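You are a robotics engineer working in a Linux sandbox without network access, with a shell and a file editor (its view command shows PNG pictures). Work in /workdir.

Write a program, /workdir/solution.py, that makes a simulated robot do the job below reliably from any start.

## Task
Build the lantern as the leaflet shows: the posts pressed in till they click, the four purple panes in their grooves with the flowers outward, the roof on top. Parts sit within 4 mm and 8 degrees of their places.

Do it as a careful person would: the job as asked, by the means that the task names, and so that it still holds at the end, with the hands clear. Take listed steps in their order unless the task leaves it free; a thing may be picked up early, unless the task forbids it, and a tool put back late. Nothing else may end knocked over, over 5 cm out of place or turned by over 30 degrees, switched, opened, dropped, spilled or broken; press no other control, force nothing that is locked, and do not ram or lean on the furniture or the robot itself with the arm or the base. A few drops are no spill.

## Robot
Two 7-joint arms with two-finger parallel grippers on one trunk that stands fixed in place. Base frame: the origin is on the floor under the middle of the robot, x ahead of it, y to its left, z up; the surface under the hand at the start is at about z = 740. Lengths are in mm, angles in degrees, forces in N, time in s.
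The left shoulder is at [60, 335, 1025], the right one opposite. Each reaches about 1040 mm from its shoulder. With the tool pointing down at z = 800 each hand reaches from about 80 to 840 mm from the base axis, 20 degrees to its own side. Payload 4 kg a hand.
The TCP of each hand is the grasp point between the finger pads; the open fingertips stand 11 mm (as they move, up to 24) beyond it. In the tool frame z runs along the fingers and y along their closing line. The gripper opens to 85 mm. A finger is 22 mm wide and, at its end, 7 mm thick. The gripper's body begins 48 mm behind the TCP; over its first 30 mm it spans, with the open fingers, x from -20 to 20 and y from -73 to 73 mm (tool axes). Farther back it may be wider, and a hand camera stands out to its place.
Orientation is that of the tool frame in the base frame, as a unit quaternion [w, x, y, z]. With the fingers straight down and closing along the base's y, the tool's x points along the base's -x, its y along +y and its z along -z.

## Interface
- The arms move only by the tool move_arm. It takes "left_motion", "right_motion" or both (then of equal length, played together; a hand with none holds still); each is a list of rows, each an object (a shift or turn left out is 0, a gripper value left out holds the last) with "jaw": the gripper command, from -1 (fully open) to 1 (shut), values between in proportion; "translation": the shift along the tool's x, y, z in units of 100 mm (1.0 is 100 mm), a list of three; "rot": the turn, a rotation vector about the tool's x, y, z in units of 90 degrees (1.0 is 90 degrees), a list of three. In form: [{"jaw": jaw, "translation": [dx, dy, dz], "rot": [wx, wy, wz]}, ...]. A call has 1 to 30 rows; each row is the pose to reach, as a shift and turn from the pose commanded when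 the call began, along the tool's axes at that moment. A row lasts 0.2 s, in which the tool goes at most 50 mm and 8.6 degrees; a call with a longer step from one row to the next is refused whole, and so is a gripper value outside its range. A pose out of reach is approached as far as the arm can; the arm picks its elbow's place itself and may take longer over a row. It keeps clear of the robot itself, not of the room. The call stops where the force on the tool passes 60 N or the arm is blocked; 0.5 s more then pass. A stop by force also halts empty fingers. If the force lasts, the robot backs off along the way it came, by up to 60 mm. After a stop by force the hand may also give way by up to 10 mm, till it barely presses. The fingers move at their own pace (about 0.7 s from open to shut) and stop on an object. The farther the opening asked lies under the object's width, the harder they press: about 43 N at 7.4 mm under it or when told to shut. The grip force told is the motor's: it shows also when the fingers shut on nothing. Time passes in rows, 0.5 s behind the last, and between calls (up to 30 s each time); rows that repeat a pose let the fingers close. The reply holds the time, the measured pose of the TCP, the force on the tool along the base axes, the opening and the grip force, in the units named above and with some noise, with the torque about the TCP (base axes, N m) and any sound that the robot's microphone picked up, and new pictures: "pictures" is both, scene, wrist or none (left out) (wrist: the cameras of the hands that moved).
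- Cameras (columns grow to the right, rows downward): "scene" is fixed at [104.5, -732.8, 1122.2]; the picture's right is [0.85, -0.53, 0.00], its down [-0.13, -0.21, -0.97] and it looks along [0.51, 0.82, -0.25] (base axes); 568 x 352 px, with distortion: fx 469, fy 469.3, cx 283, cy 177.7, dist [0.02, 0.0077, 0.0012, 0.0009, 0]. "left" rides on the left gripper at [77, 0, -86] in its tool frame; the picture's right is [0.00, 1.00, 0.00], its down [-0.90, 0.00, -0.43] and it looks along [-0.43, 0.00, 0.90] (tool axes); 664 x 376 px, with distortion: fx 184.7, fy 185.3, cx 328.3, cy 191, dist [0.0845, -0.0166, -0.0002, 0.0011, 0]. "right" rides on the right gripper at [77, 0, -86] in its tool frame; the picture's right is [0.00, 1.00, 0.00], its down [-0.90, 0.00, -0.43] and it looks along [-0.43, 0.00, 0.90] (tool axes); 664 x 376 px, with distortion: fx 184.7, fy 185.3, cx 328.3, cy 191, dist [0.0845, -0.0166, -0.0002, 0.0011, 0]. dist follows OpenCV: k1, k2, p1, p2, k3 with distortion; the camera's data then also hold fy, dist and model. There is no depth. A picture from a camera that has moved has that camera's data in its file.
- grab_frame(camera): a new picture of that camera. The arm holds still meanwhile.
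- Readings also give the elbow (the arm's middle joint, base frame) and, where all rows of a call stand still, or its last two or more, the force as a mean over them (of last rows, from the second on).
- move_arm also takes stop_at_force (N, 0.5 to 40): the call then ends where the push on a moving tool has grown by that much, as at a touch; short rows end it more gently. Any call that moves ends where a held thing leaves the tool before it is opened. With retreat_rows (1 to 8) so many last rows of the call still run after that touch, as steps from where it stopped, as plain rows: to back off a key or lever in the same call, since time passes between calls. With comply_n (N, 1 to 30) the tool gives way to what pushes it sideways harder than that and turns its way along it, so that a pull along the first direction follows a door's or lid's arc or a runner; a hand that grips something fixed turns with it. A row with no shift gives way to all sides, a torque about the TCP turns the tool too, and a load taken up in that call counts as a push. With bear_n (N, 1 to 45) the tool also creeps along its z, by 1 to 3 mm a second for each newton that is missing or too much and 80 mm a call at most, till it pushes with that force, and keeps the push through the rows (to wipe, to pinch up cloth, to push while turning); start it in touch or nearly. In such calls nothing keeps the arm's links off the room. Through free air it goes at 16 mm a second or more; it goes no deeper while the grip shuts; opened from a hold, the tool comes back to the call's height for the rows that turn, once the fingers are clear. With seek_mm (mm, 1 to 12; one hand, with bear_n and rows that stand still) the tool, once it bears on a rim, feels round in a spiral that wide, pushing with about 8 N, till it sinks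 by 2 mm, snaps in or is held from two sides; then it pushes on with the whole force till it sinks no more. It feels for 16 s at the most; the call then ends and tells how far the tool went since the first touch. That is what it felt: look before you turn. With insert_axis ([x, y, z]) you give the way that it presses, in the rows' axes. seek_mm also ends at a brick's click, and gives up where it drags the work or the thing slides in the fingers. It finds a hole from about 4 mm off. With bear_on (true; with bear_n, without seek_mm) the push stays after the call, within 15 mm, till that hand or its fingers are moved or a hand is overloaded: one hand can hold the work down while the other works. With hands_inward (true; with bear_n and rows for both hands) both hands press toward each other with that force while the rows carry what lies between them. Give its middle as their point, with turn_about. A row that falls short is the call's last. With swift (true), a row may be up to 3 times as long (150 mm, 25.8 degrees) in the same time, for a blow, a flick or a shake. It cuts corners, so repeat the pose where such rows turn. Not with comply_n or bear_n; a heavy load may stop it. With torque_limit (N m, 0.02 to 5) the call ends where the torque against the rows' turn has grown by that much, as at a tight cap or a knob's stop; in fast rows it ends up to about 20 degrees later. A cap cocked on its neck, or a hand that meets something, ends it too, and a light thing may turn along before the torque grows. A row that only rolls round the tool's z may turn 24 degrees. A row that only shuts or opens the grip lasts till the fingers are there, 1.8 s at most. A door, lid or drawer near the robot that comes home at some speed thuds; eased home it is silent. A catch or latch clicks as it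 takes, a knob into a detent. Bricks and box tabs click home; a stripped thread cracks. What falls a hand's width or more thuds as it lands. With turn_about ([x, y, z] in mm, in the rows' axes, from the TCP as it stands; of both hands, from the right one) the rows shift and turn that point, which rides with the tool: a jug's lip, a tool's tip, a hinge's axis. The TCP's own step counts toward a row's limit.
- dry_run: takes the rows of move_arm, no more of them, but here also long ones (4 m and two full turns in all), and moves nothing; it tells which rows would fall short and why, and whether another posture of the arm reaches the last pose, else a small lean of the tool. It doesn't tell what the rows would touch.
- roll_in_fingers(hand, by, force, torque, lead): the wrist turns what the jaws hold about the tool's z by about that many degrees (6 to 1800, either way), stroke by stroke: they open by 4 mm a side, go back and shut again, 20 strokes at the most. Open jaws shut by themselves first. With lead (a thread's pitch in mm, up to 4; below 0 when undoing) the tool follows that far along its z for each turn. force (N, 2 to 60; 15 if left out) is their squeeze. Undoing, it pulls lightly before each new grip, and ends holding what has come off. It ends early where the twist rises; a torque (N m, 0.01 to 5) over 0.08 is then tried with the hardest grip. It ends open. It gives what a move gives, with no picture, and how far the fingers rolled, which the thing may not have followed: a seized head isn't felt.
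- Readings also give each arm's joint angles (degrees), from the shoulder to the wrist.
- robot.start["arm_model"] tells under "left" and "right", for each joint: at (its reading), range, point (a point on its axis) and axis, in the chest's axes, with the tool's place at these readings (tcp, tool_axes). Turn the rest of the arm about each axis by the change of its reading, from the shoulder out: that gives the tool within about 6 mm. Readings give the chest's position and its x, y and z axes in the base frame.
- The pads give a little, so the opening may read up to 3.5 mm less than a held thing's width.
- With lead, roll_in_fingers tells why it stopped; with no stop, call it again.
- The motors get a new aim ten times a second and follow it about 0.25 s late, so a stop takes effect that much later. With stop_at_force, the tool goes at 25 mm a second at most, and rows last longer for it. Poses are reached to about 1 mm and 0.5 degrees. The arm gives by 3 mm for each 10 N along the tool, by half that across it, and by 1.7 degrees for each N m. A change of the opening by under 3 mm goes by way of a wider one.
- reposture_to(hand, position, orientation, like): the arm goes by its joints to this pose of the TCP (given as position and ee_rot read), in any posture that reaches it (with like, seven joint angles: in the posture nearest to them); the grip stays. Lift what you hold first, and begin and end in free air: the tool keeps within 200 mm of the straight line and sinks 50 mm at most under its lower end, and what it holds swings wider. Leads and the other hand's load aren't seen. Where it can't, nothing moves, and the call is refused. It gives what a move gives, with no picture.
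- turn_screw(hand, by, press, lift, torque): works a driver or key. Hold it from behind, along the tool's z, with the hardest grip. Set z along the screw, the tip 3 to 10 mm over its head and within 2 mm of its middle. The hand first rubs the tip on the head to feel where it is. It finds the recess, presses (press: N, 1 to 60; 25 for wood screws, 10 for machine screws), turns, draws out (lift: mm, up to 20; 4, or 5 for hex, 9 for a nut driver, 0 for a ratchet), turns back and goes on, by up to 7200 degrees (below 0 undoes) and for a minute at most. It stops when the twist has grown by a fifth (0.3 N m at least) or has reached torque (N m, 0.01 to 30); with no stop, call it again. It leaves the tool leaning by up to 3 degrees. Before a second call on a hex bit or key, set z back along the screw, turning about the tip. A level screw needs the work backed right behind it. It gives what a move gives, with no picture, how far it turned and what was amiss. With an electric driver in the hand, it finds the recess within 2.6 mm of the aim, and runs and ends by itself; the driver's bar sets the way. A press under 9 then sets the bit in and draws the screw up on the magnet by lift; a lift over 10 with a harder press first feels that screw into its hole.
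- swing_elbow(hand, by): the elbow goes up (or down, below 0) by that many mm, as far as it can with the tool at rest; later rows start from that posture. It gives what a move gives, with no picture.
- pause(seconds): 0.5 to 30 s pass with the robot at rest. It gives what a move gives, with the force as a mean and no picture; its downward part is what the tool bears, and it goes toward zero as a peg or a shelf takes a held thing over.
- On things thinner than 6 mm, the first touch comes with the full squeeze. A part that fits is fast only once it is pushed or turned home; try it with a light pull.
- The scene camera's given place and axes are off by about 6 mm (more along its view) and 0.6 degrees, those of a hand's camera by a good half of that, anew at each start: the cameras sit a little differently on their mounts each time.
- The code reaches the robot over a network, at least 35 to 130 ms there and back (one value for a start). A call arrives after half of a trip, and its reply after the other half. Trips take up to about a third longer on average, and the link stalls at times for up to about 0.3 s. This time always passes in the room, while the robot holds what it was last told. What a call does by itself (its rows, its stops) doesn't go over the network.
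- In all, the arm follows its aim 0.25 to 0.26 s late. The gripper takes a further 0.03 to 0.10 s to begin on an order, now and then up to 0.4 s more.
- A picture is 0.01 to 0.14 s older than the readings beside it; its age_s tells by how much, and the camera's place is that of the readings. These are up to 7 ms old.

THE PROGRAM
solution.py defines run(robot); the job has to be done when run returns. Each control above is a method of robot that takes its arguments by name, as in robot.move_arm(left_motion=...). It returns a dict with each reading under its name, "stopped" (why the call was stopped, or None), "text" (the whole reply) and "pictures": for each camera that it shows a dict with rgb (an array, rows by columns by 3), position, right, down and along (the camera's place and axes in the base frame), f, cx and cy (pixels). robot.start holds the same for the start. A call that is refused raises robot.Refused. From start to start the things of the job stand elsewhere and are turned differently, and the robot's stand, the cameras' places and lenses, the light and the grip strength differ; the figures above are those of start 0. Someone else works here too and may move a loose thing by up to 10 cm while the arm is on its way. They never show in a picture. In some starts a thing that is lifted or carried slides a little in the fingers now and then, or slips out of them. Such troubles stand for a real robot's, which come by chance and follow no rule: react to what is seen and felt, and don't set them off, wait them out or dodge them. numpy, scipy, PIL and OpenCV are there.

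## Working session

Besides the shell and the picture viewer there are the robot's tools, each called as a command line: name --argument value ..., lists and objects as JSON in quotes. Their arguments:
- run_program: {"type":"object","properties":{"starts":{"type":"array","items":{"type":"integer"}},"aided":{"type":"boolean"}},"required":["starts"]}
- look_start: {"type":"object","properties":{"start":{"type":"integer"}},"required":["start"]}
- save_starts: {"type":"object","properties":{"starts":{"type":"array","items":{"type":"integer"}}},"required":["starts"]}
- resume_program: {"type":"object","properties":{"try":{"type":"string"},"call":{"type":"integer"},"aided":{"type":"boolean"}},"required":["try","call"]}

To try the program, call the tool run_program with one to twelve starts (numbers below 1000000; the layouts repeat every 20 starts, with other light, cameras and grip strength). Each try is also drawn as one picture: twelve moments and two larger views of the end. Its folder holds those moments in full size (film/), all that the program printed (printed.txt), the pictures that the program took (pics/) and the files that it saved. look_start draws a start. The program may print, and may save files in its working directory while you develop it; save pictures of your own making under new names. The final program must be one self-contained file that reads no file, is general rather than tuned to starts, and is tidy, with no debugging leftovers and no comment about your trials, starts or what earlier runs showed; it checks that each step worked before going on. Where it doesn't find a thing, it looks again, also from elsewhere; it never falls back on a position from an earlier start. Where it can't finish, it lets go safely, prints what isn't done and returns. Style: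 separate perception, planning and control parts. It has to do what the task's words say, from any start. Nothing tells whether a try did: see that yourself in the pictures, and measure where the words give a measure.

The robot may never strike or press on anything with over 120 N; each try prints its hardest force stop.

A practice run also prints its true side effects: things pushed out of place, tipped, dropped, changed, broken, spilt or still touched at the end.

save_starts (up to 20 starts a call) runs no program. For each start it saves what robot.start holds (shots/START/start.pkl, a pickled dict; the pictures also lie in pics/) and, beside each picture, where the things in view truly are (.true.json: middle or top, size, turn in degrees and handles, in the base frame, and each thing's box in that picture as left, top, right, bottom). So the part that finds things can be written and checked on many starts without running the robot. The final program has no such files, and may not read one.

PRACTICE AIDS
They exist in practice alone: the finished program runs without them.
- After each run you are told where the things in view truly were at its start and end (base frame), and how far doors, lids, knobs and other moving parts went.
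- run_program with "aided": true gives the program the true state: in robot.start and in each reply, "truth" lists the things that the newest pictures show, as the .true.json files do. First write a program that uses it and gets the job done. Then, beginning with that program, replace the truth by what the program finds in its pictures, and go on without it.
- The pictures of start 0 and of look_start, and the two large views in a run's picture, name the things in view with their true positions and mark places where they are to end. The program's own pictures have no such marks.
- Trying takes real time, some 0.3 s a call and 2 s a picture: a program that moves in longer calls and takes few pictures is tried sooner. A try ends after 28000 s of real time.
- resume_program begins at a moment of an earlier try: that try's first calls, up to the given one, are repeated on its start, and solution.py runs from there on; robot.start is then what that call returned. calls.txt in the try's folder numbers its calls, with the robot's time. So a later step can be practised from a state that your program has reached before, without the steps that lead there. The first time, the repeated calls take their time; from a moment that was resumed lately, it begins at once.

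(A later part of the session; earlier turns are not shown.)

run_program --starts '[60,62,63,67,68,69,70,71,72,74,76,77]' --aided true

```text
start 60: the program ran to its end; ended at 490 s after 186 calls; force stops 0; side effects: none; picture: runs/015_start60/film.png
truly, at the start (base frame, mm): lantern base middle [542.0, 14.0, 751.0], turned -49.0 degrees; battery candle middle [382.0, 110.0, 760.0], turned -68.0 degrees; amber shade middle [611.0, 491.0, 778.0], turned 146.0 degrees; purple pane middle [434.0, -230.0, 812.0], turned -98.0 degrees; purple pane middle [500.0, -269.0, 812.0], turned -98.0 degrees; purple pane middle [573.0, -248.0, 812.0], turned -98.0 degrees; purple pane middle [638.0, -287.0, 812.0], turned -98.0 degrees; lantern roof middle [643.0, 267.0, 771.0], turned -5.0 degrees; grooved post middle [414.0, 372.0, 821.0], turned -97.0 degrees; grooved post middle [405.0, 297.0, 821.0], turned -97.0 degrees; grooved post middle [488.0, 363.0, 821.0], turned -97.0 degrees; grooved post middle [480.0, 288.0, 821.0], turned -97.0 degrees; pane board middle [542.0, -297.0, 754.0], turned -98.0 degrees; post board middle [536.0, 377.0, 750.0], turned -97.0 degrees; lantern leaflet middle [870.0, -33.0, 873.0], turned -85.0 degrees
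truly, at the end (base frame, mm): lantern base middle [542.0, 14.0, 751.0], turned -48.0 degrees; purple pane middle [591.0, 55.0, 818.0], turned 132.0 degrees; purple pane middle [585.0, -36.0, 818.0], turned 42.0 degrees; purple pane middle [501.0, 62.0, 818.0], turned -138.0 degrees; purple pane middle [494.0, -28.0, 818.0], turned -48.0 degrees; lantern roof middle [543.0, 13.0, 905.0], turned -48.0 degrees; grooved post middle [537.0, -77.0, 818.0], turned -139.0 degrees; grooved post middle [633.0, 8.0, 818.0], turned -139.0 degrees; grooved post middle [451.0, 19.0, 818.0], turned -139.0 degrees; post board middle [536.0, 377.0, 750.0], turned -97.0 degrees; pane board middle [541.0, -297.0, 754.0], turned -98.0 degrees
The lantern is built.

start 62: the program ran to its end; ended at 539 s after 200 calls; force stops 0; side effects: none; picture: runs/015_start62/film.png
truly, at the start (base frame, mm): lantern base middle [603.0, -23.0, 751.0], turned 33.0 degrees; battery candle middle [650.0, 141.0, 760.0], turned -113.0 degrees; amber shade middle [670.0, 242.0, 778.0], turned -21.0 degrees; purple pane middle [475.0, -331.0, 812.0], turned -83.0 degrees; purple pane middle [548.0, -352.0, 812.0], turned -83.0 degrees; purple pane middle [614.0, -314.0, 812.0], turned -83.0 degrees; purple pane middle [687.0, -336.0, 812.0], turned -83.0 degrees; lantern roof middle [715.0, 408.0, 771.0], turned -85.0 degrees; grooved post middle [484.0, 313.0, 821.0], turned -94.0 degrees; grooved post middle [479.0, 238.0, 821.0], turned -94.0 degrees; grooved post middle [559.0, 309.0, 821.0], turned -94.0 degrees; grooved post middle [554.0, 234.0, 821.0], turned -94.0 degrees; pane board middle [596.0, -369.0, 754.0], turned -83.0 degrees; post board middle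 [605.0, 326.0, 750.0], turned -94.0 degrees
truly, at the end (base frame, mm): lantern base middle [524.0, -67.0, 751.0], turned 33.0 degrees; purple pane middle [578.0, -32.0, 818.0], turned 124.0 degrees; purple pane middle [558.0, -122.0, 818.0], turned 33.0 degrees; purple pane middle [489.0, -12.0, 818.0], turned -147.0 degrees; purple pane middle [470.0, -101.0, 818.0], turned -57.0 degrees; lantern roof middle [524.0, -67.0, 905.0], turned -147.0 degrees; grooved post middle [505.0, -156.0, 818.0], turned -147.0 degrees; grooved post middle [613.0, -86.0, 818.0], turned -146.0 degrees; grooved post middle [434.0, -49.0, 818.0], turned -147.0 degrees; grooved post middle [542.0, 22.0, 818.0], turned -146.0 degrees; pane board middle [596.0, -369.0, 754.0], turned -83.0 degrees
The lantern is built.

start 63: the program ran to its end; ended at 681 s after 282 calls; force stops 0; side effects: none; picture: runs/015_start63/film.png
truly, at the start (base frame, mm): lantern base middle [581.0, 117.0, 751.0], turned 48.0 degrees; battery candle middle [488.0, 280.0, 760.0], turned 29.0 degrees; amber shade middle [526.0, 673.0, 770.0], turned -167.0 degrees; purple pane middle [507.0, -129.0, 812.0], turned -100.0 degrees; purple pane middle [571.0, -171.0, 812.0], turned -100.0 degrees; purple pane middle [645.0, -154.0, 812.0], turned -100.0 degrees; purple pane middle [709.0, -197.0, 812.0], turned -100.0 degrees; lantern roof middle [734.0, 497.0, 771.0], turned 152.0 degrees; grooved post middle [470.0, 440.0, 821.0], turned -90.0 degrees; grooved post middle [470.0, 365.0, 821.0], turned -90.0 degrees; grooved post middle [545.0, 440.0, 821.0], turned -90.0 degrees; grooved post middle [545.0, 365.0, 821.0], turned -90.0 degrees; pane board middle [612.0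, -202.0, 754.0], turned -100.0 degrees; post board middle [590.0, 460.0, 750.0], turned -90.0 degrees
truly, at the end (base frame, mm): lantern base middle [514.0, 75.0, 751.0], turned 48.0 degrees; purple pane middle [562.0, 32.0, 818.0], turned 49.0 degrees; purple pane middle [557.0, 123.0, 818.0], turned 138.0 degrees; purple pane middle [471.0, 28.0, 818.0], turned -42.0 degrees; purple pane middle [467.0, 119.0, 818.0], turned -132.0 degrees; lantern roof middle [515.0, 75.0, 905.0], turned 138.0 degrees; grooved post middle [520.0, -16.0, 818.0], turned -132.0 degrees; grooved post middle [605.0, 81.0, 818.0], turned -132.0 degrees; grooved post middle [423.0, 70.0, 818.0], turned -131.0 degrees; post board middle [590.0, 460.0, 750.0], turned -90.0 degrees
Trouble with a candle: the candle is not where it was.
The lantern is built.

start 67: the program ran to its end; ended at 517 s after 200 calls; force stops 0; side effects: none; picture: runs/015_start67/film.png
truly, at the start (base frame, mm): lantern base middle [471.0, 69.0, 751.0], turned 162.0 degrees; battery candle middle [479.0, 530.0, 760.0], turned -148.0 degrees; amber shade middle [533.0, 213.0, 775.0], turned -161.0 degrees; purple pane middle [414.0, -180.0, 812.0], turned -89.0 degrees; purple pane middle [484.0, -208.0, 812.0], turned -89.0 degrees; purple pane middle [554.0, -177.0, 812.0], turned -89.0 degrees; purple pane middle [624.0, -205.0, 812.0], turned -89.0 degrees; lantern roof middle [630.0, 411.0, 771.0], turned 69.0 degrees; grooved post middle [370.0, 340.0, 821.0], turned -90.0 degrees; grooved post middle [370.0, 265.0, 821.0], turned -90.0 degrees; grooved post middle [445.0, 340.0, 821.0], turned -90.0 degrees; grooved post middle [445.0, 265.0, 821.0], turned -90.0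 degrees; pane board middle [530.0, -230.0, 754.0], turned -89.0 degrees; post board middle [490.0, 360.0, 750.0], turned -90.0 degrees; lantern leaflet middle [811.0, -8.0, 873.0], turned -89.0 degrees
truly, at the end (base frame, mm): lantern base middle [469.0, 67.0, 751.0], turned 161.0 degrees; amber shade middle [469.0, 68.0, 788.0], turned 45.0 degrees; purple pane middle [490.0, 128.0, 818.0], turned 161.0 degrees; purple pane middle [447.0, 6.0, 818.0], turned -18.0 degrees; lantern roof middle [470.0, 66.0, 905.0], turned 71.0 degrees; grooved post middle [551.0, 108.0, 818.0], turned -109.0 degrees; grooved post middle [510.0, -14.0, 818.0], turned -109.0 degrees; grooved post middle [428.0, 149.0, 818.0], turned -109.0 degrees; grooved post middle [387.0, 27.0, 818.0], turned -108.0 degrees; post board middle [490.0, 360.0, 750.0], turned -90.0 degrees
The lantern is built.

start 68: the program ran to its end; ended at 562 s after 209 calls; force stops 0; side effects: none; picture: runs/015_start68/film.png
truly, at the start (base frame, mm): lantern base middle [615.0, 2.0, 751.0], turned -76.0 degrees; battery candle middle [387.0, 140.0, 760.0], turned -135.0 degrees; amber shade middle [563.0, 175.0, 770.0], turned 16.0 degrees; purple pane middle [449.0, -218.0, 812.0], turned -85.0 degrees; purple pane middle [521.0, -241.0, 812.0], turned -85.0 degrees; purple pane middle [588.0, -205.0, 812.0], turned -85.0 degrees; purple pane middle [661.0, -229.0, 812.0], turned -85.0 degrees; lantern roof middle [682.0, 375.0, 771.0], turned 77.0 degrees; grooved post middle [458.0, 354.0, 821.0], turned -89.0 degrees; grooved post middle [459.0, 279.0, 821.0], turned -89.0 degrees; grooved post middle [533.0, 355.0, 821.0], turned -89.0 degrees; grooved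 post middle [534.0, 280.0, 821.0], turned -89.0 degrees; pane board middle [568.0, -260.0, 754.0], turned -85.0 degrees; post board middle [578.0, 376.0, 750.0], turned -89.0 degrees
truly, at the end (base frame, mm): lantern base middle [550.0, -3.0, 751.0], turned -76.0 degrees; purple pane middle [613.0, 12.0, 818.0], turned 104.0 degrees; purple pane middle [565.0, -65.0, 818.0], turned 14.0 degrees; purple pane middle [535.0, 60.0, 818.0], turned -166.0 degrees; purple pane middle [488.0, -18.0, 818.0], turned -76.0 degrees; lantern roof middle [551.0, -4.0, 905.0], turned 14.0 degrees; grooved post middle [628.0, -50.0, 818.0], turned -166.0 degrees; grooved post middle [503.0, -81.0, 818.0], turned -165.0 degrees; grooved post middle [472.0, 44.0, 818.0], turned -166.0 degrees; post board middle [578.0, 376.0, 750.0], turned -89.0 degrees
The lantern is built.

start 69: the program ran to its end; ended at 521 s after 194 calls; force stops 0; side effects: none; picture: runs/015_start69/film.png
truly, at the start (base frame, mm): lantern base middle [431.0, 86.0, 751.0], turned 123.0 degrees; battery candle middle [327.0, 570.0, 760.0], turned -106.0 degrees; amber shade middle [261.0, 114.0, 770.0], turned -107.0 degrees; purple pane middle [337.0, -160.0, 812.0], turned -83.0 degrees; purple pane middle [410.0, -181.0, 812.0], turned -83.0 degrees; purple pane middle [476.0, -143.0, 812.0], turned -83.0 degrees; purple pane middle [549.0, -164.0, 812.0], turned -83.0 degrees; lantern roof middle [609.0, 372.0, 770.0], turned -172.0 degrees; grooved post middle [320.0, 340.0, 821.0], turned -90.0 degrees; grooved post middle [320.0, 265.0, 821.0], turned -90.0 degrees; grooved post middle [395.0, 340.0, 821.0], turned -90.0 degrees; grooved post middle [395.0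, 265.0, 821.0], turned -90.0 degrees; pane board middle [458.0, -198.0, 754.0], turned -83.0 degrees; post board middle [440.0, 360.0, 750.0], turned -90.0 degrees; lantern leaflet middle [766.0, 28.0, 873.0], turned -93.0 degrees
truly, at the end (base frame, mm): lantern base middle [431.0, 86.0, 751.0], turned 123.0 degrees; purple pane middle [377.0, 52.0, 818.0], turned -57.0 degrees; lantern roof middle [432.0, 85.0, 905.0], turned 123.0 degrees; grooved post middle [413.0, -3.0, 818.0], turned -146.0 degrees; grooved post middle [342.0, 105.0, 818.0], turned -146.0 degrees; post board middle [440.0, 360.0, 750.0], turned -90.0 degrees
The lantern is built.

start 70: the program ran to its end; ended at 515 s after 196 calls; force stops 0; side effects: none; picture: runs/015_start70/film.png
truly, at the start (base frame, mm): lantern base middle [635.0, 72.0, 751.0], turned -148.0 degrees; battery candle middle [457.0, 496.0, 768.0], turned -90.0 degrees; amber shade middle [602.0, 242.0, 778.0], turned 114.0 degrees; purple pane middle [505.0, -273.0, 812.0], turned -93.0 degrees; purple pane middle [573.0, -306.0, 812.0], turned -93.0 degrees; purple pane middle [644.0, -280.0, 812.0], turned -93.0 degrees; purple pane middle [713.0, -313.0, 812.0], turned -93.0 degrees; lantern roof middle [719.0, 418.0, 771.0], turned 53.0 degrees; grooved post middle [463.0, 376.0, 821.0], turned -101.0 degrees; grooved post middle [449.0, 302.0, 821.0], turned -101.0 degrees; grooved post middle [537.0, 361.0, 821.0], turned -101.0 degrees; grooved post middle [522.0, 288.0, 821.0], turned -101.0 degrees; pane board middle [617.0, -331.0, 754.0], turned -93.0 degrees; post board middle [585.0, 372.0, 750.0], turned -101.0 degrees
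truly, at the end (base frame, mm): lantern base middle [534.0, 35.0, 751.0], turned -148.0 degrees; amber shade middle [533.0, 35.0, 788.0], turned 57.0 degrees; purple pane middle [589.0, 69.0, 818.0], turned 122.0 degrees; purple pane middle [567.0, -20.0, 818.0], turned 33.0 degrees; purple pane middle [501.0, 90.0, 818.0], turned -148.0 degrees; purple pane middle [479.0, 2.0, 818.0], turned -58.0 degrees; lantern roof middle [534.0, 35.0, 905.0], turned 33.0 degrees; grooved post middle [514.0, -54.0, 818.0], turned -148.0 degrees; grooved post middle [623.0, 15.0, 818.0], turned -148.0 degrees; grooved post middle [445.0, 55.0, 818.0], turned -148.0 degrees; post board middle [585.0, 372.0, 750.0], turned -101.0 degrees
The lantern is built.

start 71: the program ran to its end; ended at 534 s after 207 calls; force stops 0; side effects: none; picture: runs/015_start71/film.png
truly, at the start (base frame, mm): lantern base middle [559.0, 46.0, 751.0], turned -148.0 degrees; battery candle middle [558.0, 535.0, 768.0], turned -133.0 degrees; amber shade middle [463.0, 222.0, 770.0], turned -22.0 degrees; purple pane middle [495.0, -200.0, 812.0], turned -98.0 degrees; purple pane middle [560.0, -240.0, 812.0], turned -98.0 degrees; purple pane middle [634.0, -220.0, 812.0], turned -98.0 degrees; purple pane middle [699.0, -259.0, 812.0], turned -98.0 degrees; lantern roof middle [681.0, 346.0, 771.0], turned -53.0 degrees; grooved post middle [470.0, 390.0, 821.0], turned -90.0 degrees; grooved post middle [470.0, 315.0, 821.0], turned -90.0 degrees; grooved post middle [545.0, 390.0, 821.0], turned -90.0 degrees; grooved post middle [545.0, 315.0, 821.0], turned -90.0 degrees; pane board middle [602.0, -268.0, 754.0], turned -98.0 degrees; post board middle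 [590.0, 410.0, 750.0], turned -90.0 degrees
truly, at the end (base frame, mm): lantern base middle [536.0, 43.0, 751.0], turned -148.0 degrees; amber shade middle [536.0, 44.0, 788.0], turned -50.0 degrees; purple pane middle [591.0, 76.0, 818.0], turned 122.0 degrees; purple pane middle [569.0, -13.0, 818.0], turned 32.0 degrees; purple pane middle [502.0, 98.0, 818.0], turned -148.0 degrees; purple pane middle [480.0, 9.0, 818.0], turned -58.0 degrees; lantern roof middle [537.0, 43.0, 905.0], turned -148.0 degrees; grooved post middle [515.0, -46.0, 818.0], turned -148.0 degrees; grooved post middle [625.0, 23.0, 818.0], turned -148.0 degrees; grooved post middle [556.0, 132.0, 818.0], turned -148.0 degrees; grooved post middle [447.0, 63.0, 818.0], turned -147.0 degrees; post board middle [590.0, 410.0, 750.0], turned -90.0 degrees
The lantern is built.

start 72: the program ran to its end; ended at 515 s after 195 calls; force stops 0; side effects: none; picture: runs/015_start72/film.png
truly, at the start (base frame, mm): lantern base middle [426.0, -14.0, 751.0], turned -144.0 degrees; battery candle middle [267.0, 529.0, 760.0], turned 47.0 degrees; amber shade middle [243.0, 40.0, 770.0], turned -53.0 degrees; purple pane middle [285.0, -250.0, 812.0], turned -90.0 degrees; purple pane middle [355.0, -280.0, 812.0], turned -90.0 degrees; purple pane middle [425.0, -250.0, 812.0], turned -90.0 degrees; purple pane middle [495.0, -281.0, 812.0], turned -90.0 degrees; lantern roof middle [513.0, 345.0, 771.0], turned 41.0 degrees; grooved post middle [270.0, 290.0, 821.0], turned -90.0 degrees; grooved post middle [270.0, 215.0, 821.0], turned -90.0 degrees; grooved post middle [345.0, 290.0, 821.0], turned -90.0 degrees; grooved post middle [345.0, 215.0, 821.0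], turned -90.0 degrees; pane board middle [401.0, -303.0, 754.0], turned -90.0 degrees; post board middle [390.0, 310.0, 750.0], turned -90.0 degrees; lantern leaflet middle [696.0, -134.0, 873.0], turned -83.0 degrees
truly, at the end (base frame, mm): lantern base middle [426.0, -14.0, 751.0], turned -144.0 degrees; amber shade middle [427.0, -13.0, 788.0], turned -47.0 degrees; purple pane middle [478.0, 23.0, 818.0], turned 127.0 degrees; purple pane middle [463.0, -66.0, 818.0], turned 36.0 degrees; purple pane middle [388.0, 39.0, 818.0], turned -144.0 degrees; purple pane middle [374.0, -51.0, 818.0], turned -53.0 degrees; lantern roof middle [425.0, -14.0, 905.0], turned -54.0 degrees; grooved post middle [516.0, -28.0, 818.0], turned -144.0 degrees; grooved post middle [412.0, -104.0, 818.0], turned -144.0 degrees; grooved post middle [336.0, 0.0, 818.0], turned -143.0 degrees; pane board middle [401.0, -303.0, 754.0], turned -90.0 degrees; post board middle [390.0, 310.0, 750.0], turned -90.0 degrees
The lantern is built.

start 74: the program ran to its end; ended at 523 s after 191 calls; force stops 0; side effects: none; picture: runs/015_start74/film.png
truly, at the start (base frame, mm): lantern base middle [359.0, -71.0, 751.0], turned -15.0 degrees; amber shade middle [258.0, 103.0, 770.0], turned 22.0 degrees; purple pane middle [292.0, -267.0, 812.0], turned -91.0 degrees; purple pane middle [362.0, -298.0, 812.0], turned -91.0 degrees; purple pane middle [432.0, -270.0, 812.0], turned -91.0 degrees; purple pane middle [502.0, -302.0, 812.0], turned -91.0 degrees; lantern roof middle [463.0, 419.0, 771.0], turned -174.0 degrees; grooved post middle [270.0, 290.0, 821.0], turned -90.0 degrees; grooved post middle [270.0, 215.0, 821.0], turned -90.0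 degrees; grooved post middle [345.0, 290.0, 821.0], turned -90.0 degrees; grooved post middle [345.0, 215.0, 821.0], turned -90.0 degrees; pane board middle [406.0, -322.0, 754.0], turned -91.0 degrees; lantern leaflet middle [727.0, -93.0, 873.0], turned -81.0 degrees; post board middle [390.0, 310.0, 750.0], turned -90.0 degrees
truly, at the end (base frame, mm): lantern base middle [358.0, -70.0, 751.0], turned -15.0 degrees; amber shade middle [357.0, -71.0, 788.0], turned 66.0 degrees; purple pane middle [420.0, -88.0, 818.0], turned 75.0 degrees; purple pane middle [376.0, -8.0, 818.0], turned 165.0 degrees; purple pane middle [342.0, -132.0, 818.0], turned -15.0 degrees; purple pane middle [297.0, -52.0, 818.0], turned -105.0 degrees; lantern roof middle [359.0, -70.0, 905.0], turned 165.0 degrees; grooved post middle [437.0, -25.0, 818.0], turned -105.0 degrees; grooved post middle [403.0, -150.0, 818.0], turned -105.0 degrees; grooved post middle [279.0, -115.0, 818.0], turned 165.0 degrees; pane board middle [406.0, -322.0, 754.0], turned -91.0 degrees; post board middle [390.0, 310.0, 750.0], turned -90.0 degrees
The lantern is built.

start 76: the program ran to its end; ended at 529 s after 203 calls; force stops 0; side effects: none; picture: runs/015_start76/film.png
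truly, at the start (base frame, mm): lantern base middle [490.0, 63.0, 751.0], turned -177.0 degrees; battery candle middle [617.0, 421.0, 768.0], turned 21.0 degrees; amber shade middle [419.0, 526.0, 775.0], turned 56.0 degrees; purple pane middle [411.0, -193.0, 812.0], turned -92.0 degrees; purple pane middle [480.0, -225.0, 812.0], turned -92.0 degrees; purple pane middle [551.0, -197.0, 812.0], turned -92.0 degrees; purple pane middle [620.0, -229.0, 812.0], turned -92.0 degrees; lantern roof middle [579.0, 257.0, 771.0], turned -97.0 degrees; grooved post middle [362.0, 351.0, 821.0], turned -85.0 degrees; grooved post middle [369.0, 277.0, 821.0], turned -85.0 degrees; grooved post middle [437.0, 359.0, 821.0], turned -85.0 degrees; grooved post middle [444.0, 284.0, 821.0], turned -85.0 degrees; post board middle [480.0, 383.0, 750.0], turned -85.0 degrees; pane board middle [525.0, -248.0, 754.0], turned -92.0 degrees; lantern leaflet middle [822.0, -39.0, 873.0], turned -84.0 degrees
truly, at the end (base frame, mm): lantern base middle [490.0, 62.0, 751.0], turned -176.0 degrees; amber shade middle [491.0, 63.0, 788.0], turned 31.0 degrees; purple pane middle [554.0, 66.0, 818.0], turned 94.0 degrees; purple pane middle [493.0, -2.0, 818.0], turned 4.0 degrees; purple pane middle [487.0, 127.0, 818.0], turned -176.0 degrees; purple pane middle [426.0, 59.0, 818.0], turned -86.0 degrees; lantern roof middle [491.0, 63.0, 905.0], turned -176.0 degrees; grooved post middle [559.0, 2.0, 818.0], turned -86.0 degrees; grooved post middle [430.0, -6.0, 818.0], turned -176.0 degrees; grooved post middle [422.0, 122.0, 818.0], turned -86.0 degrees; post board middle [480.0, 383.0, 750.0], turned -85.0 degrees
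Trouble with a roof: the roof left the fingers.
The lantern is built.

start 77: the program ran to its end; ended at 697 s after 289 calls; force stops 0; side effects: none; picture: runs/015_start77/film.png
truly, at the start (base frame, mm): lantern base middle [563.0, -118.0, 751.0], turned 74.0 degrees; battery candle middle [406.0, -3.0, 760.0], turned 87.0 degrees; amber shade middle [509.0, 382.0, 778.0], turned 174.0 degrees; purple pane middle [437.0, -356.0, 812.0], turned -99.0 degrees; purple pane middle [501.0, -397.0, 812.0], turned -99.0 degrees; purple pane middle [575.0, -379.0, 812.0], turned -99.0 degrees; purple pane middle [639.0, -421.0, 812.0], turned -99.0 degrees; lantern roof middle [648.0, 306.0, 771.0], turned 74.0 degrees; grooved post middle [401.0, 237.0, 821.0], turned -91.0 degrees; grooved post middle [400.0, 162.0, 821.0], turned -91.0 degrees; grooved post middle [476.0, 236.0, 821.0], turned -91.0 degrees; grooved post middle [475.0, 161.0, 821.0], turned -91.0 degrees; pane board middle [542.0, -427.0, 754.0], turned -99.0 degrees; post board middle [521.0, 256.0, 750.0], turned -91.0 degrees
truly, at the end (base frame, mm): lantern base middle [565.0, -9.0, 751.0], turned 71.0 degrees; amber shade middle [565.0, -9.0, 788.0], turned 155.0 degrees; purple pane middle [587.0, 52.0, 818.0], turned 161.0 degrees; purple pane middle [544.0, -69.0, 818.0], turned -19.0 degrees; lantern roof middle [566.0, -9.0, 905.0], turned 71.0 degrees; grooved post middle [647.0, 31.0, 818.0], turned -110.0 degrees; grooved post middle [606.0, -91.0, 818.0], turned -109.0 degrees; grooved post middle [483.0, -49.0, 818.0], turned -109.0 degrees; pane board middle [542.0, -427.0, 754.0], turned -99.0 degrees; post board middle [521.0, 256.0, 750.0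], turned -91.0 degrees
Trouble with a roof: the roof does not go in.
Trouble with a roof: the roof does not go in.
The lantern is built.
```

```bash
cd /workdir; sed -n 1,30p runs/015_start77/dbg.txt | cut -c1-220; echo ...; grep -n "" runs/015_start77/dbg.txt | sed -n '/confirm roof/,$p' | cut -c1-220 | head -90
```

```text
[8 31] base ([ 562.9 -118.8  758. ] y73.2 t0.0)
[11 42] calibrated left ([ 562.9 -117.7  758. ] y73.3 t0.0) [-0.15 -1.35 -3.11 -0.35  0.3  -0.02] [0.   0.   0.   1.   0.82 0.94 0.93 0.76]
[11 42] stock post ([399.9 162.1 884.7] y1.2 t0.1) ([400.8 236.9 884.9] y1.8 t0.0) ([474.9 161.2 884.7] y1.3 t0.0) ([476.  236.2 884.8] y0.7 t0.1)
[11 42] stock candle ([404.9  -3.9 739.4] y-0.1 t5.0)
[11 42] stock shade ([510.5 382.  748. ] y-0.0 t1.2)
[11 42] stock roof ([648.4 305.9 748.6] y74.4 t0.5)
[21 78] calibrated right ([ 562.9 -118.1  758. ] y73.5 t0.0) [ 2.98  4.49 -1.59 -0.31 -0.23  0.17] [1.   0.   0.74 0.98 0.86 0.98 1.   1.  ]
[21 78] stock pane ([ 436.1 -356.6  811.2] y80.4 t0.2) ([ 500.8 -398.   811.2] y80.2 t0.1) ([ 575.4 -379.5  811.3] y80.3 t0.6) ([ 638.6 -420.6  812.1] y80.5 t0.1)
[21 78] margin -56.23
[21 78] slide [  0. 110.   0.]
[23 95]   track ([ 563.  -118.2  758. ] y73.5 t0.0) 0.71 174
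[25 101]   >> stopped in row 10 (right hand): TOUCH
[27 108]  dragged [  0.2 116.    0.1] [-0.9 -1.  -0.1]
[29 111]   track ([564.3  -9.3 758. ] y71.2 t0.0) 0.73 183
[29 111] margin 13.79
[32 122]   confirm post ([399.7 162.2 884.7] y-0.0 t0.1) 0.96 0.91
[34 124]   confirm post ([399.8 162.2 884.7] y-0.1 t0.0) 0.94 0.91
[36 129] grip ([400.5 161.6 872.1] y-90.3 t179.8) 18.2 [-0.16 -0.05  0.06]
[38 134]    held [0.92 0.92 0.89] 0.93 [ 0.01  0.11  4.01 -0.06  0.01  0.01] [ 1.35  0.23  4.71 -0.03 -0.68  0.03]
[38 134]   track ([565.   -9.5 758. ] y71.0 t0.0) 0.96 224
[40 142]    held [0.98 0.86 0.76] 0.94 [ 0.01  0.06  0.39 -0.02  0.01  0.01] [ 0.14  0.16 -1.21  0.04  0.29  0.03]
[40 142]   track ([565.   -8.9 758. ] y71.1 t0.0) 1.0 123
[43 150]   >> heard: snap stopped in row 22 (left hand): TOUCH
[43 150]  felt True [-0.25 -1.02  0.01] [-0.4  0.1 -0.8]
[46 154]   track ([565.3 -10.2 758. ] y71.0 t0.0) 0.98 175
[46 154]   inspect post ([0.3 0.5 0.7] y-0.3 t0.1) 1.0 123
[47 157]   confirm post ([400.7 236.8 884.9] y-0.4 t0.0) 0.9 0.83
[49 160]   confirm post ([400.6 236.8 884.9] y-0.4 t0.0) 0.89 0.84
[51 164] grip ([400.6 236.6 873.6] y-90.5 t179.9) 18.2 [ 0.08 -0.03 -0.06]
[53 170]    held [0.87 0.68 0.62] 0.76 [ 0.    0.1   0.81 -0.05  0.01  0.01] [-0.54  0.2  -1.15 -0.08  0.9   0.05]
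...
120:[184 509]   confirm roof ([648.3 306.3 749. ] y74.2 t0.4) 0.99 
121:[186 516]   confirm roof ([648.3 306.5 749.3] y74.2 t0.0) 0.99 
122:[188 520] grip ([649.1 307.4 796.6] y-105.9 t179.5) 24.8 [-0.16  0.2   0.18]
123:[190 525]    held [0.69 0.69 0.69] 0.7 [-0.04  0.03  2.31 -0.04 -0.02 -4.98] [-0.1   0.05  2.34 -0.06  0.03 -5.05]
124:[190 525]   track ([566.   -9.7 758. ] y70.9 t0.0) 0.92 268
125:[192 530]    held [0.93 0.93 0.93] 0.93 [ 0.    0.04  2.36 -0.06  0.   -4.98] [-0.06  0.05  2.38 -0.1   0.03 -5.06]
126:[194 534]   >> stopped in row 10 (left hand): TOUCH
127:[194 534]  felt True [ 0.73  0.62 11.59] [ 0.7 -0.1  0.2]
128:[196 537]    held [0.68 0.67 0.67] 0.69 [-0.04  0.03  2.33 -0.04 -0.02 -5.03] [-0.2   0.07  2.33 -0.07  0.11 -5.05]
129:[196 537]   track ([566.   -9.3 758. ] y71.0 t0.0) 0.93 267
130:[198 541]    held [0.93 0.93 0.93] 0.93 [-0.    0.04  2.35 -0.07  0.01 -5.02] [-0.09  0.06  2.38 -0.11  0.08 -5.11]
131:[203 548]   >> stopped in row 10 (left hand): TOUCH
132:[203 548]  felt True [-0.76 -1.03 11.69] [ 0.2  0.2 -0.6]
133:[205 551]    held [0.69 0.69 0.69] 0.69 [-0.06  0.04  2.3  -0.06 -0.05 -5.09] [-0.08  0.07  2.35 -0.1  -0.07 -5.18]
134:[205 551]   track ([565.9  -9.6 758. ] y71.0 t0.0) 0.94 270
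135:[207 555]    held [0.95 0.95 0.95] 0.95 [-0.02  0.05  2.38 -0.08 -0.03 -5.09] [-0.05  0.07  2.38 -0.13 -0.05 -5.18]
136:[212 562]   >> stopped in row 10 (left hand): TOUCH
137:[212 562]  felt True [ 0.46 -0.19 11.4 ] [ 0.1  0.5 -0.2]
138:[214 565]    held [0.66 0.66 0.66] 0.67 [-0.07  0.04  2.29 -0.06 -0.05 -5.17] [-0.13  0.07  2.35 -0.1  -0.04 -5.23]
139:[214 565]   track ([566.   -9.7 758. ] y71.0 t0.0) 0.96 279
140:[216 570]    held [0.93 0.93 0.93] 0.93 [-0.03  0.05  2.36 -0.08 -0.04 -5.15] [-0.07  0.07  2.37 -0.14 -0.05 -5.25]
141:[220 575]   >> stopped in row 10 (left hand): TOUCH
142:[220 575]  felt True [-0.23  0.18 11.48] [-0.6 -0.4 -1.3]
143:[222 579]    held [0.66 0.66 0.66] 0.67 [-0.08  0.04  2.21 -0.05 -0.06 -5.26] [-0.17  0.07  2.27 -0.1  -0.06 -5.27]
144:[222 579]   track ([565.9  -9.7 758. ] y71.0 t0.0) 0.94 269
145:[224 583]    held [0.95 0.95 0.95] 0.95 [-0.04  0.06  2.39 -0.09 -0.06 -5.21] [-0.06  0.07  2.38 -0.15 -0.13 -5.3 ]
146:[227 588]   >> stopped in row 10 (left hand): TOUCH
147:[227 588]  felt True [-0.93  1.05 11.49] [-0.2  0.6  1.3]
148:[229 591]    held [0.69 0.68 0.69] 0.69 [-0.08  0.05  2.3  -0.06 -0.07 -5.3 ] [-0.12  0.07  2.34 -0.1  -0.12 -5.35]
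149:[229 591]   track ([565.9  -9.9 758. ] y70.9 t0.0) 0.91 269
150:[231 595]    held [0.94 0.94 0.94] 0.94 [-0.05  0.05  2.38 -0.08 -0.06 -5.26] [-0.09  0.06  2.38 -0.13 -0.11 -5.36]
151:[234 600]   >> stopped in row 10 (left hand): TOUCH
152:[234 600]  felt True [-0.59  0.31 11.59] [0.1 0.  1.2]
153:[235 601] TROUBLE roof the roof does not go in
154:[237 604]    held [0.68 0.68 0.68] 0.66 [-0.07  0.04  2.2  -0.05 -0.06 -5.16] [-0.13  0.07  2.31 -0.1  -0.1  -5.35]
155:[237 604]   track ([565.8  -9.6 758. ] y71.0 t0.0) 0.96 270
156:[239 608]    held [0.95 0.95 0.95] 0.94 [-0.04  0.05  2.39 -0.08 -0.06 -5.33] [-0.08  0.07  2.39 -0.13 -0.12 -5.43]
157:[243 614]   >> stopped in row 10 (left hand): TOUCH
158:[243 614]  felt True [ 0.28 -1.1  11.49] [ 0.4 -1.5  0. ]
159:[245 617]    held [0.7 0.7 0.7] 0.7 [-0.07  0.05  2.29 -0.06 -0.07 -5.48] [-0.07  0.07  2.37 -0.1  -0.16 -5.54]
160:[245 617]   track ([566.1  -9.7 758. ] y71.0 t0.0) 0.96 272
161:[247 621]    held [0.93 0.93 0.93] 0.94 [-0.04  0.06  2.38 -0.09 -0.06 -5.37] [-0.12  0.08  2.38 -0.15 -0.1  -5.5 ]
162:[250 626]   >> stopped in row 9 (left hand): TOUCH
163:[250 626]  felt True [ 0.65  0.07 11.49] [-0.2  0.7 -0.4]
164:[252 629]    held [0.69 0.69 0.69] 0.71 [-0.12  0.06  2.24 -0.08 -0.15 -5.38] [-0.06  0.07  2.32 -0.14 -0.45 -5.48]
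165:[252 629]   track ([566.   -9.7 758. ] y70.9 t0.0) 0.94 268
166:[254 634]    held [0.89 0.89 0.89] 0.91 [-0.08  0.06  2.51 -0.09 -0.12 -5.43] [-0.06  0.08  2.39 -0.18 -0.43 -5.62]
167:[258 639]   >> stopped in row 10 (left hand): TOUCH
168:[258 639]  felt True [ 0.15 -0.47 11.6 ] [-0.1  0.6  0.1]
169:[260 643]    held [0.65 0.65 0.65] 0.67 [-0.14  0.04  2.02 -0.04 -0.13 -5.68] [-0.11  0.07  2.31 -0.14 -0.42 -5.64]
170:[260 643]   track ([566.1  -9.7 758. ] y70.9 t0.0) 0.91 270
171:[262 647]    held [0.93 0.93 0.93] 0.94 [-0.08  0.07  2.51 -0.09 -0.13 -5.5 ] [-0.02  0.08  2.39 -0.17 -0.44 -5.66]
172:[266 652]   >> stopped in row 9 (left hand): TOUCH
173:[266 652]  felt True [ 0.56 -0.45 11.48] [-0.8 -0.3 -0.2]
174:[268 656]    held [0.68 0.68 0.68] 0.68 [-0.14  0.06  2.22 -0.08 -0.14 -5.66] [-0.11  0.08  2.32 -0.14 -0.39 -5.7 ]
175:[268 656]   track ([566.1  -9.6 758. ] y71.0 t0.0) 0.9 265
176:[270 660]    held [0.95 0.95 0.95] 0.95 [-0.09  0.07  2.49 -0.09 -0.13 -5.58] [-0.06  0.08  2.39 -0.17 -0.4  -5.72]
177:[271 663]   >> stopped in row 10 (left hand): TOUCH
178:[271 663]  felt True [ 0.44 -0.07 11.69] [-0.3 -0.2  0.3]
179:[273 666]    held [0.64 0.64 0.64] 0.66 [-0.11  0.05  2.13 -0.06 -0.12 -5.59] [-0.17  0.08  2.29 -0.13 -0.32 -5.82]
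180:[273 666]   track ([566.1  -9.5 758. ] y71.0 t0.0) 0.94 274
181:[275 670]    held [0.88 0.88 0.28] 0.93 [-0.08  0.06  2.45 -0.09 -0.12 -5.71] [-0.14  0.09  2.37 -0.18 -0.34 -5.9 ]
182:[277 674]   >> stopped in row 9 (left hand): TOUCH
183:[277 674]  felt True [-0.65  0.56 11.59] [ 0.2  1.  -0.9]
184:[278 675] TROUBLE roof the roof does not go in
185:[280 678]    held [0.68 0.68 0.27] 0.68 [-0.09  0.04  2.26 -0.05 -0.07 -5.89] [-0.23  0.07  2.32 -0.08 -0.03 -5.99]
186:[280 678]   track ([566.4  -9.8 758. ] y71.0 t0.0) 0.93 270
187:[282 682]    held [0.24 0.94 0.23] 0.95 [-0.03  0.05  4.88 -0.08 -0.02 -8.61] [-0.19  0.09  4.94 -0.15  0.07 -8.76]
188:[285 689]   >> stopped in row 17 (left hand): TOUCH
189:[285 689]  felt True [-0.16  0.3   1.51] [-1.4  0.5  0.2]
190:[288 693]   inspect roof ([0.5 0.5 1.5] y-0.1 t0.1) 0.98 194
191:[289 697] calls 289 wall 895 cpu 33
```

```bash
cd /workdir; grep -B8 -A22 "TROUBLE" runs/015_start63/dbg.txt | cut -c1-220; echo; grep -B6 -A16 "TROUBLE" runs/015_start76/dbg.txt | cut -c1-220;  grep -h "inspect pane" runs/015_*/dbg.txt | awk '{print $(NF-1), $NF}' | sort | tr '\n' ';'
```

```text
[86 225]    held [0.82 0.87 0.8 ] 0.8 [-0.    0.02  0.89 -0.02  0.    0.  ] [-0.47  0.04  0.81 -0.02  0.28 -0.01]
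[86 225]   track ([513.2  76.2 758. ] y48.5 t0.0) 0.94 248
[88 230]   >> heard: snap stopped in row 17 (left hand): TOUCH
[88 230]  felt True [ 0.92 -0.18  4.72] [-0.4  0.6  0.8]
[91 235]   track ([514.2  75.3 758. ] y48.4 t0.0) 0.95 356
[91 235]   inspect post ([0.4 0.5 0.7] y0.2 t0.2) 0.97 123
[92 237]   confirm candle ([488.3 283.7 739.2] y-0.1 t8.6) 0.94 
[94 245]   confirm candle ([488.5 284.6 738.7] y-0.2 t10.6) 0.0 
[94 245] TROUBLE candle the candle is not where it was
[99 257] stray candle ([435.2 194.2 739.2] y0.0 t2.0)
[100 263]   confirm candle ([432.9 197.4 739.6] y0.3 t8.0) 0.95 
[102 272]   confirm candle ([435.3 195.8 740.5] y-0.1 t2.3) 0.98 
[105 278] grip ([435.3 194.8 772. ] y-135.1 t179.9) 37.0 [-0.12 -0.14  0.03]
[107 282]    held [0.62 0.62 0.34] 0.63 [ 0.01  0.04  0.78 -0.01  0.   -0.  ] [ 0.67  0.09 -0.15 -0.02 -0.59 -0.  ]
[107 282]   track ([513.9  75.5 758. ] y48.2 t0.0) 0.93 483
[109 290]    held [0.91 0.89 0.49] 0.91 [ 0.04  0.02  0.08 -0.01  0.   -0.  ] [ 1.13  0.03 -0.98 -0.05 -0.94 -0.  ]
[109 290]   track ([514.  76. 758.] y48.2 t0.0) 0.88 264
[114 297]   >> stopped in row 14 (left hand): TOUCH
[114 297]  felt True [ 0.22  0.25 -0.1 ] [ 0.2 -0.2  0.4]
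[117 301]   track ([513.7  75.6 758. ] y48.2 t0.0) 0.94 525
[117 301]   inspect candle ([0.6 0.3 0.6] y0.0 t1.1) 0.89 123
[118 306]   confirm shade ([526.6 671.6 741.4] y-0.0 t0.5) 0.89 
[120 312]   confirm shade ([526.2 671.9 741.1] y-0.0 t0.3) 0.92 
[122 317] grip ([525.8 672.2 790.2] y-60.0 t179.6) 52.3 [-0.1   0.01 -0.07]
[124 323]    held [0.55 0.55 0.49] 0.69 [-0.06 -0.04  2.72  0.   -0.05 -0.  ] [ 4.4   0.   -0.5  -0.08 -1.03  0.  ]
[124 323]   track ([514.   75.6 758. ] y48.2 t0.0) 0.92 446
[126 331]    held [0.68 0.68 0.68] 0.83 [-0.04 -0.    2.94 -0.   -0.08  0.  ] [ 3.4   0.01 -0.07  0.06  0.53 -0.  ]
[126 331]   track ([513.9  75.5 758. ] y48.2 t0.0) 0.84 284
[127 334]   >> stopped in row 10 (left hand): TOUCH
[127 334]  felt True [0.44 0.03 6.  ] [-0.1 -0.4 -0.5]
[129 337]    held [0.55 0.55 0.51] 0.66 [-0.06 -0.05  2.81  0.   -0.05 -0.  ] [ 3.75  0.1  -0.15 -0.17 -0.27  0.  ]

[170 450]   track ([490.6  62.6 758. ] y3.9 t0.0) 0.9 372
[170 450]   inspect pane ([ 0.9 -0.3 -1.1] y-0.2 t0.2) 0.87 90
[173 460]   confirm roof ([580.8 258.6 752.2] y83.0 t4.9) 0.81 
[175 467]   confirm roof ([581.3 258.7 752. ] y82.7 t5.6) 0.71 
[177 470] grip ([581.  253.8 799.8] y-7.4 t174.5) 24.7 [0.17 0.33 0.88]
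[179 474]   >> stopped in row 7 (left hand): the held thing left the tool
[179 474] TROUBLE roof the roof left the fingers
[184 488] stray roof ([581.7 258.  748.1] y82.9 t4.7)
[185 493]   confirm roof ([584.4 258.  751.8] y82.8 t5.0) 0.82 
[187 500]   confirm roof ([584.9 258.4 752.4] y82.6 t6.1) 0.74 
[190 504] grip ([585.5 252.7 801.2] y-7.3 t173.8) 25.3 [-0.03 -0.22 -0.06]
[192 510]    held [0.25 0.23 0.23] 0.55 [-0.04  0.02  1.42 -0.03 -0.01 -2.74] [-3.05  0.36  4.44 -0.7   0.03  0.18]
[192 510]   track ([490.6  62.4 758. ] y3.8 t0.0) 0.93 289
[194 514]    held [0.34 0.33 0.43] 0.89 [-0.04  0.04  2.1  -0.07 -0.06  1.93] [-2.61  0.29  3.91 -1.24  0.03 -0.22]
[199 522]   >> stopped in row 17 (left hand): TOUCH
[199 522]  felt True [-0.34  0.16  1.41] [-0.4 -0.3  0.6]
[202 526]   inspect roof ([ 0.2 -0.4  1.6] y-0.1 t0.1) 0.94 188
[203 529] calls 203 wall 635 cpu 29
0.71 85;0.76 84;0.8 90;0.8 90;0.8 90;0.8 92;0.81 88;0.82 82;0.83 88;0.83 88;0.83 90;0.84 90;0.85 81;0.85 87;0.86 86;0.86 90;0.86 90;0.86 90;0.86 90;0.87 82;0.87 84;0.87 90;0.87 90;0.87 90;0.88 89;0.88 90;0.88 90;0.89 85;0.89 88;0.89 88;0.9 88;0.9 90;0.91 87;0.91 88;0.92 86;0.92 88;0.92 90;0.93 88;0.93 90;0.93 90;0.94 79;0.94 80;0.94 82;0.94 88;0.96 84;0.97 87;0.97 90;0.97 90;
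```

```bash
cd /workdir; sed -n '/^\[124 /,/inspect shade/p' runs/015_start63/dbg.txt | cut -c1-200; cat dev/slip.py; python3 - <<'E'
import pickle
log=pickle.load(open('/workdir/runs/015_start63/log.pkl','rb'))
for t in log[126][2]['truth']: print(t)
E
```

```text
[124 323]    held [0.55 0.55 0.49] 0.69 [-0.06 -0.04  2.72  0.   -0.05 -0.  ] [ 4.4   0.   -0.5  -0.08 -1.03  0.  ]
[124 323]   track ([514.   75.6 758. ] y48.2 t0.0) 0.92 446
[126 331]    held [0.68 0.68 0.68] 0.83 [-0.04 -0.    2.94 -0.   -0.08  0.  ] [ 3.4   0.01 -0.07  0.06  0.53 -0.  ]
[126 331]   track ([513.9  75.5 758. ] y48.2 t0.0) 0.84 284
[127 334]   >> stopped in row 10 (left hand): TOUCH
[127 334]  felt True [0.44 0.03 6.  ] [-0.1 -0.4 -0.5]
[129 337]    held [0.55 0.55 0.51] 0.66 [-0.06 -0.05  2.81  0.   -0.05 -0.  ] [ 3.75  0.1  -0.15 -0.17 -0.27  0.  ]
[129 337]   track ([513.8  75.3 758. ] y48.2 t0.0) 0.93 448
[131 344]    held [0.61 0.61 0.61] 0.77 [-0.03 -0.03  2.93 -0.   -0.08 -0.  ] [ 3.36 -0.   -0.08  0.02  0.55 -0.  ]
[131 344]   track ([514.   75.4 758. ] y48.2 t0.0) 0.84 284
[134 349]   >> stopped in row 10 (left hand): TOUCH
[134 349]  felt True [-0.16  1.57  6.2 ] [ 0.  -0.2  1. ]
[136 352]    held [0.57 0.56 0.51] 0.68 [-0.06 -0.07  2.8   0.02 -0.05 -0.  ] [ 4.26  0.   -0.71 -0.1   0.37  0.  ]
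[136 352]   track ([513.9  76.1 758. ] y48.1 t0.0) 0.95 442
[138 360]    held [0.64 0.64 0.65] 0.73 [-0.03 -0.02  2.92  0.   -0.08 -0.  ] [ 3.54 -0.01 -0.21  0.05  0.72 -0.  ]
[138 360]   track ([513.9  76.3 758. ] y48.1 t0.0) 0.85 285
[142 366]   >> stopped in row 11 (left hand): TOUCH
[142 366]  felt True [-0.75  1.33  6.2 ] [-0.5  0.4  0.7]
[144 368]    held [0.56 0.57 0.49] 0.75 [-0.06 -0.05  2.81  0.01 -0.05 -0.  ] [ 4.64 -0.02 -0.6  -0.05 -1.23 -0.  ]
[144 368]   track ([513.7  76.2 758. ] y48.1 t0.0) 0.93 444
[146 376]    held [0.65 0.66 0.65] 0.81 [-0.04 -0.02  2.94 -0.   -0.08 -0.  ] [ 3.41 -0.01 -0.14  0.04  0.6  -0.  ]
[146 376]   track ([513.8  76.3 758. ] y48.2 t0.0) 0.88 285
[149 380]   >> stopped in row 6 (left hand): TOUCH
[149 380]  felt True [ 0.79  1.1  10.99] [-0.8  0.9  0.6]
[151 383]    held [0.44 0.44 0.45] 0.65 [-0.05 -0.04  7.93  0.02 -0.03 -0.  ] [ 4.    0.02  4.78 -0.09 -0.39  0.  ]
[151 383]   track ([513.7  76.  758. ] y48.1 t0.0) 0.93 442
[153 391]    held [0.51 0.58 0.56] 0.74 [-0.04 -0.    8.01  0.01 -0.08 -0.  ] [-1.64  0.26 12.69  0.05 -0.47  0.  ]
[153 391]   track ([513.8  76.3 758. ] y48.2 t0.0) 0.87 285
[155 394]   >> stopped in row 8 (left hand): TOUCH
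[155 394]  felt True [0.27 1.01 8.69] [0.  0.1 0.1]
[157 397]    held [0.43 0.44 0.45] 0.58 [-0.06 -0.04 -0.13  0.01 -0.05 -0.  ] [ 4.04  0.09 -3.47 -0.13 -0.62  0.  ]
[157 397]   track ([513.7  76.3 758. ] y48.1 t0.0) 0.94 450
[159 405]    held [0.52 0.52 0.54] 0.77 [-0.06  0.04  3.25  0.01  0.    0.  ] [-1.59  0.27  4.77  0.04 -0.46  0.  ]
[159 405]   track ([514.   76.2 758. ] y48.1 t0.0) 0.87 299
[163 411]   >> stopped in row 14 (left hand): TOUCH
[163 411]  felt True [-0.31  0.98  0.23] [-0.8  1.1  0.8]
[166 416]   track ([513.7  76.1 758. ] y48.2 t0.0) 0.91 602
[166 416]   inspect shade ([ 0.8 -0.8 -0.1] y-0.0 t0.5) 0.85 168
import pickle,sys,numpy as np,glob
from scipy.spatial.transform import Rotation as Ro
np.set_printoptions(precision=1,suppress=True,linewidth=200)
for run in sorted(sum((glob.glob('/workdir/runs/'+a) for a in sys.argv[1:]),[])):
    log=pickle.load(open(run+'/log.pkl','rb'));ref={};ev=[]
    for i,(m,kw,o) in enumerate(log):
        if not isinstance(o,dict) or 'left_position' not in o: continue
        if 'left the tool' in str(o.get('stopped')): ev.append(f'{i} t{o["time"]} OUT {o.get("heard")}')
        for s in ('left','right'):
            if o[s+'_gripper_force']<10 or o[s+'_width']<.4: ref.pop(s,None);continue
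            w,x,y,z=o[s+'_ee_rot'];R=Ro.from_quat([x,y,z,w]).as_matrix();p=np.array(o[s+'_position'])
            c=[(R.T@(t['centre']-p),t) for t in o.get('truth') or [] if 'board' not in t['name'] and 'base' not in t['name']]
            W={'grooved post':18,'battery candle':37,'amber shade':52,'purple pane':1,'lantern roof':25}
            c=[q for q in c if abs(W.get(q[1]['name'],-9)-o[s+'_width'])<3 and np.linalg.norm(q[0])<70]
            if not c: continue
            v,t=min(c,key=lambda q:np.linalg.norm(q[0][:2]))
            if s not in ref: ref[s]=(v,t['tilt'],o['time'])
            elif np.linalg.norm(v-ref[s][0])>2.2 or abs(t['tilt']-ref[s][1])>2.5:
                ev.append(f"{i} t{o['time']} +{o['time']-ref[s][2]:.0f}s {t['name'].split()[-1]} d{v-ref[s][0]} tilt{t['tilt']}");ref[s]=(v,t['tilt'],ref[s][2])
    print(run.split('/')[-1],' | '.join(ev))
{'name': 'lantern base', 'centre': [514.0, 75.0, 751.0], 'size': [160.0, 160.0, 23.0], 'yaw': 48.0, 'tilt': 0, 'foot_top_z': [740.0, 763.0]}
{'name': 'battery candle', 'centre': [514.0, 76.0, 778.0], 'size': [37.0, 37.0, 40.0], 'yaw': 32.0, 'tilt': 0, 'foot_top_z': [758.0, 798.0]}
{'name': 'amber shade', 'centre': [514.0, 76.0, 799.0], 'size': [53.0, 52.0, 60.0], 'yaw': 124.0, 'tilt': 0, 'foot_top_z': [769.0, 829.0]}
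{'name': 'purple pane', 'centre': [507.0, -129.0, 812.0], 'size': [120.0, 120.0, 1.0], 'yaw': -100.0, 'tilt': 90, 'foot_top_z': [750.0, 874.0]}
{'name': 'purple pane', 'centre': [571.0, -171.0, 812.0], 'size': [120.0, 120.0, 1.0], 'yaw': -100.0, 'tilt': 90, 'foot_top_z': [750.0, 874.0]}
{'name': 'purple pane', 'centre': [645.0, -154.0, 812.0], 'size': [120.0, 120.0, 1.0], 'yaw': -100.0, 'tilt': 90, 'foot_top_z': [750.0, 874.0]}
{'name': 'purple pane', 'centre': [709.0, -197.0, 812.0], 'size': [120.0, 120.0, 1.0], 'yaw': -100.0, 'tilt': 90, 'foot_top_z': [750.0, 874.0]}
{'name': 'lantern roof', 'centre': [734.0, 497.0, 771.0], 'size': [160.0, 160.0, 46.0], 'yaw': 152.0, 'tilt': 0, 'foot_top_z': [748.0, 794.0]}
{'name': 'grooved post', 'centre': [519.0, -16.0, 818.0], 'size': [18.0, 18.0, 143.0], 'yaw': -132.0, 'tilt': 0, 'foot_top_z': [747.0, 890.0]}
{'name': 'grooved post', 'centre': [605.0, 80.0, 818.0], 'size': [18.0, 18.0, 143.0], 'yaw': -132.0, 'tilt': 0, 'foot_top_z': [747.0, 890.0]}
{'name': 'grooved post', 'centre': [509.0, 166.0, 818.0], 'size': [18.0, 18.0, 143.0], 'yaw': -132.0, 'tilt': 0, 'foot_top_z': [747.0, 890.0]}
{'name': 'grooved post', 'centre': [423.0, 70.0, 818.0], 'size': [18.0, 18.0, 143.0], 'yaw': -132.0, 'tilt': 0, 'foot_top_z': [747.0, 890.0]}
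{'name': 'pane board', 'centre': [612.0, -202.0, 754.0], 'size': [260.0, 320.0, 28.0], 'yaw': -100.0, 'tilt': 0, 'foot_top_z': [740.0, 768.0]}
{'name': 'post board', 'centre': [590.0, 460.0, 750.0], 'size': [260.0, 320.0, 21.0], 'yaw': -90.0, 'tilt': 0, 'foot_top_z': [740.0, 761.0]}
{'name': 'lantern leaflet', 'centre': [953.0, 110.0, 873.0], 'size': [420.0, 193.0, 265.0], 'yaw': -88.0, 'tilt': 0, 'foot_top_z': [740.0, 1005.0]}
```

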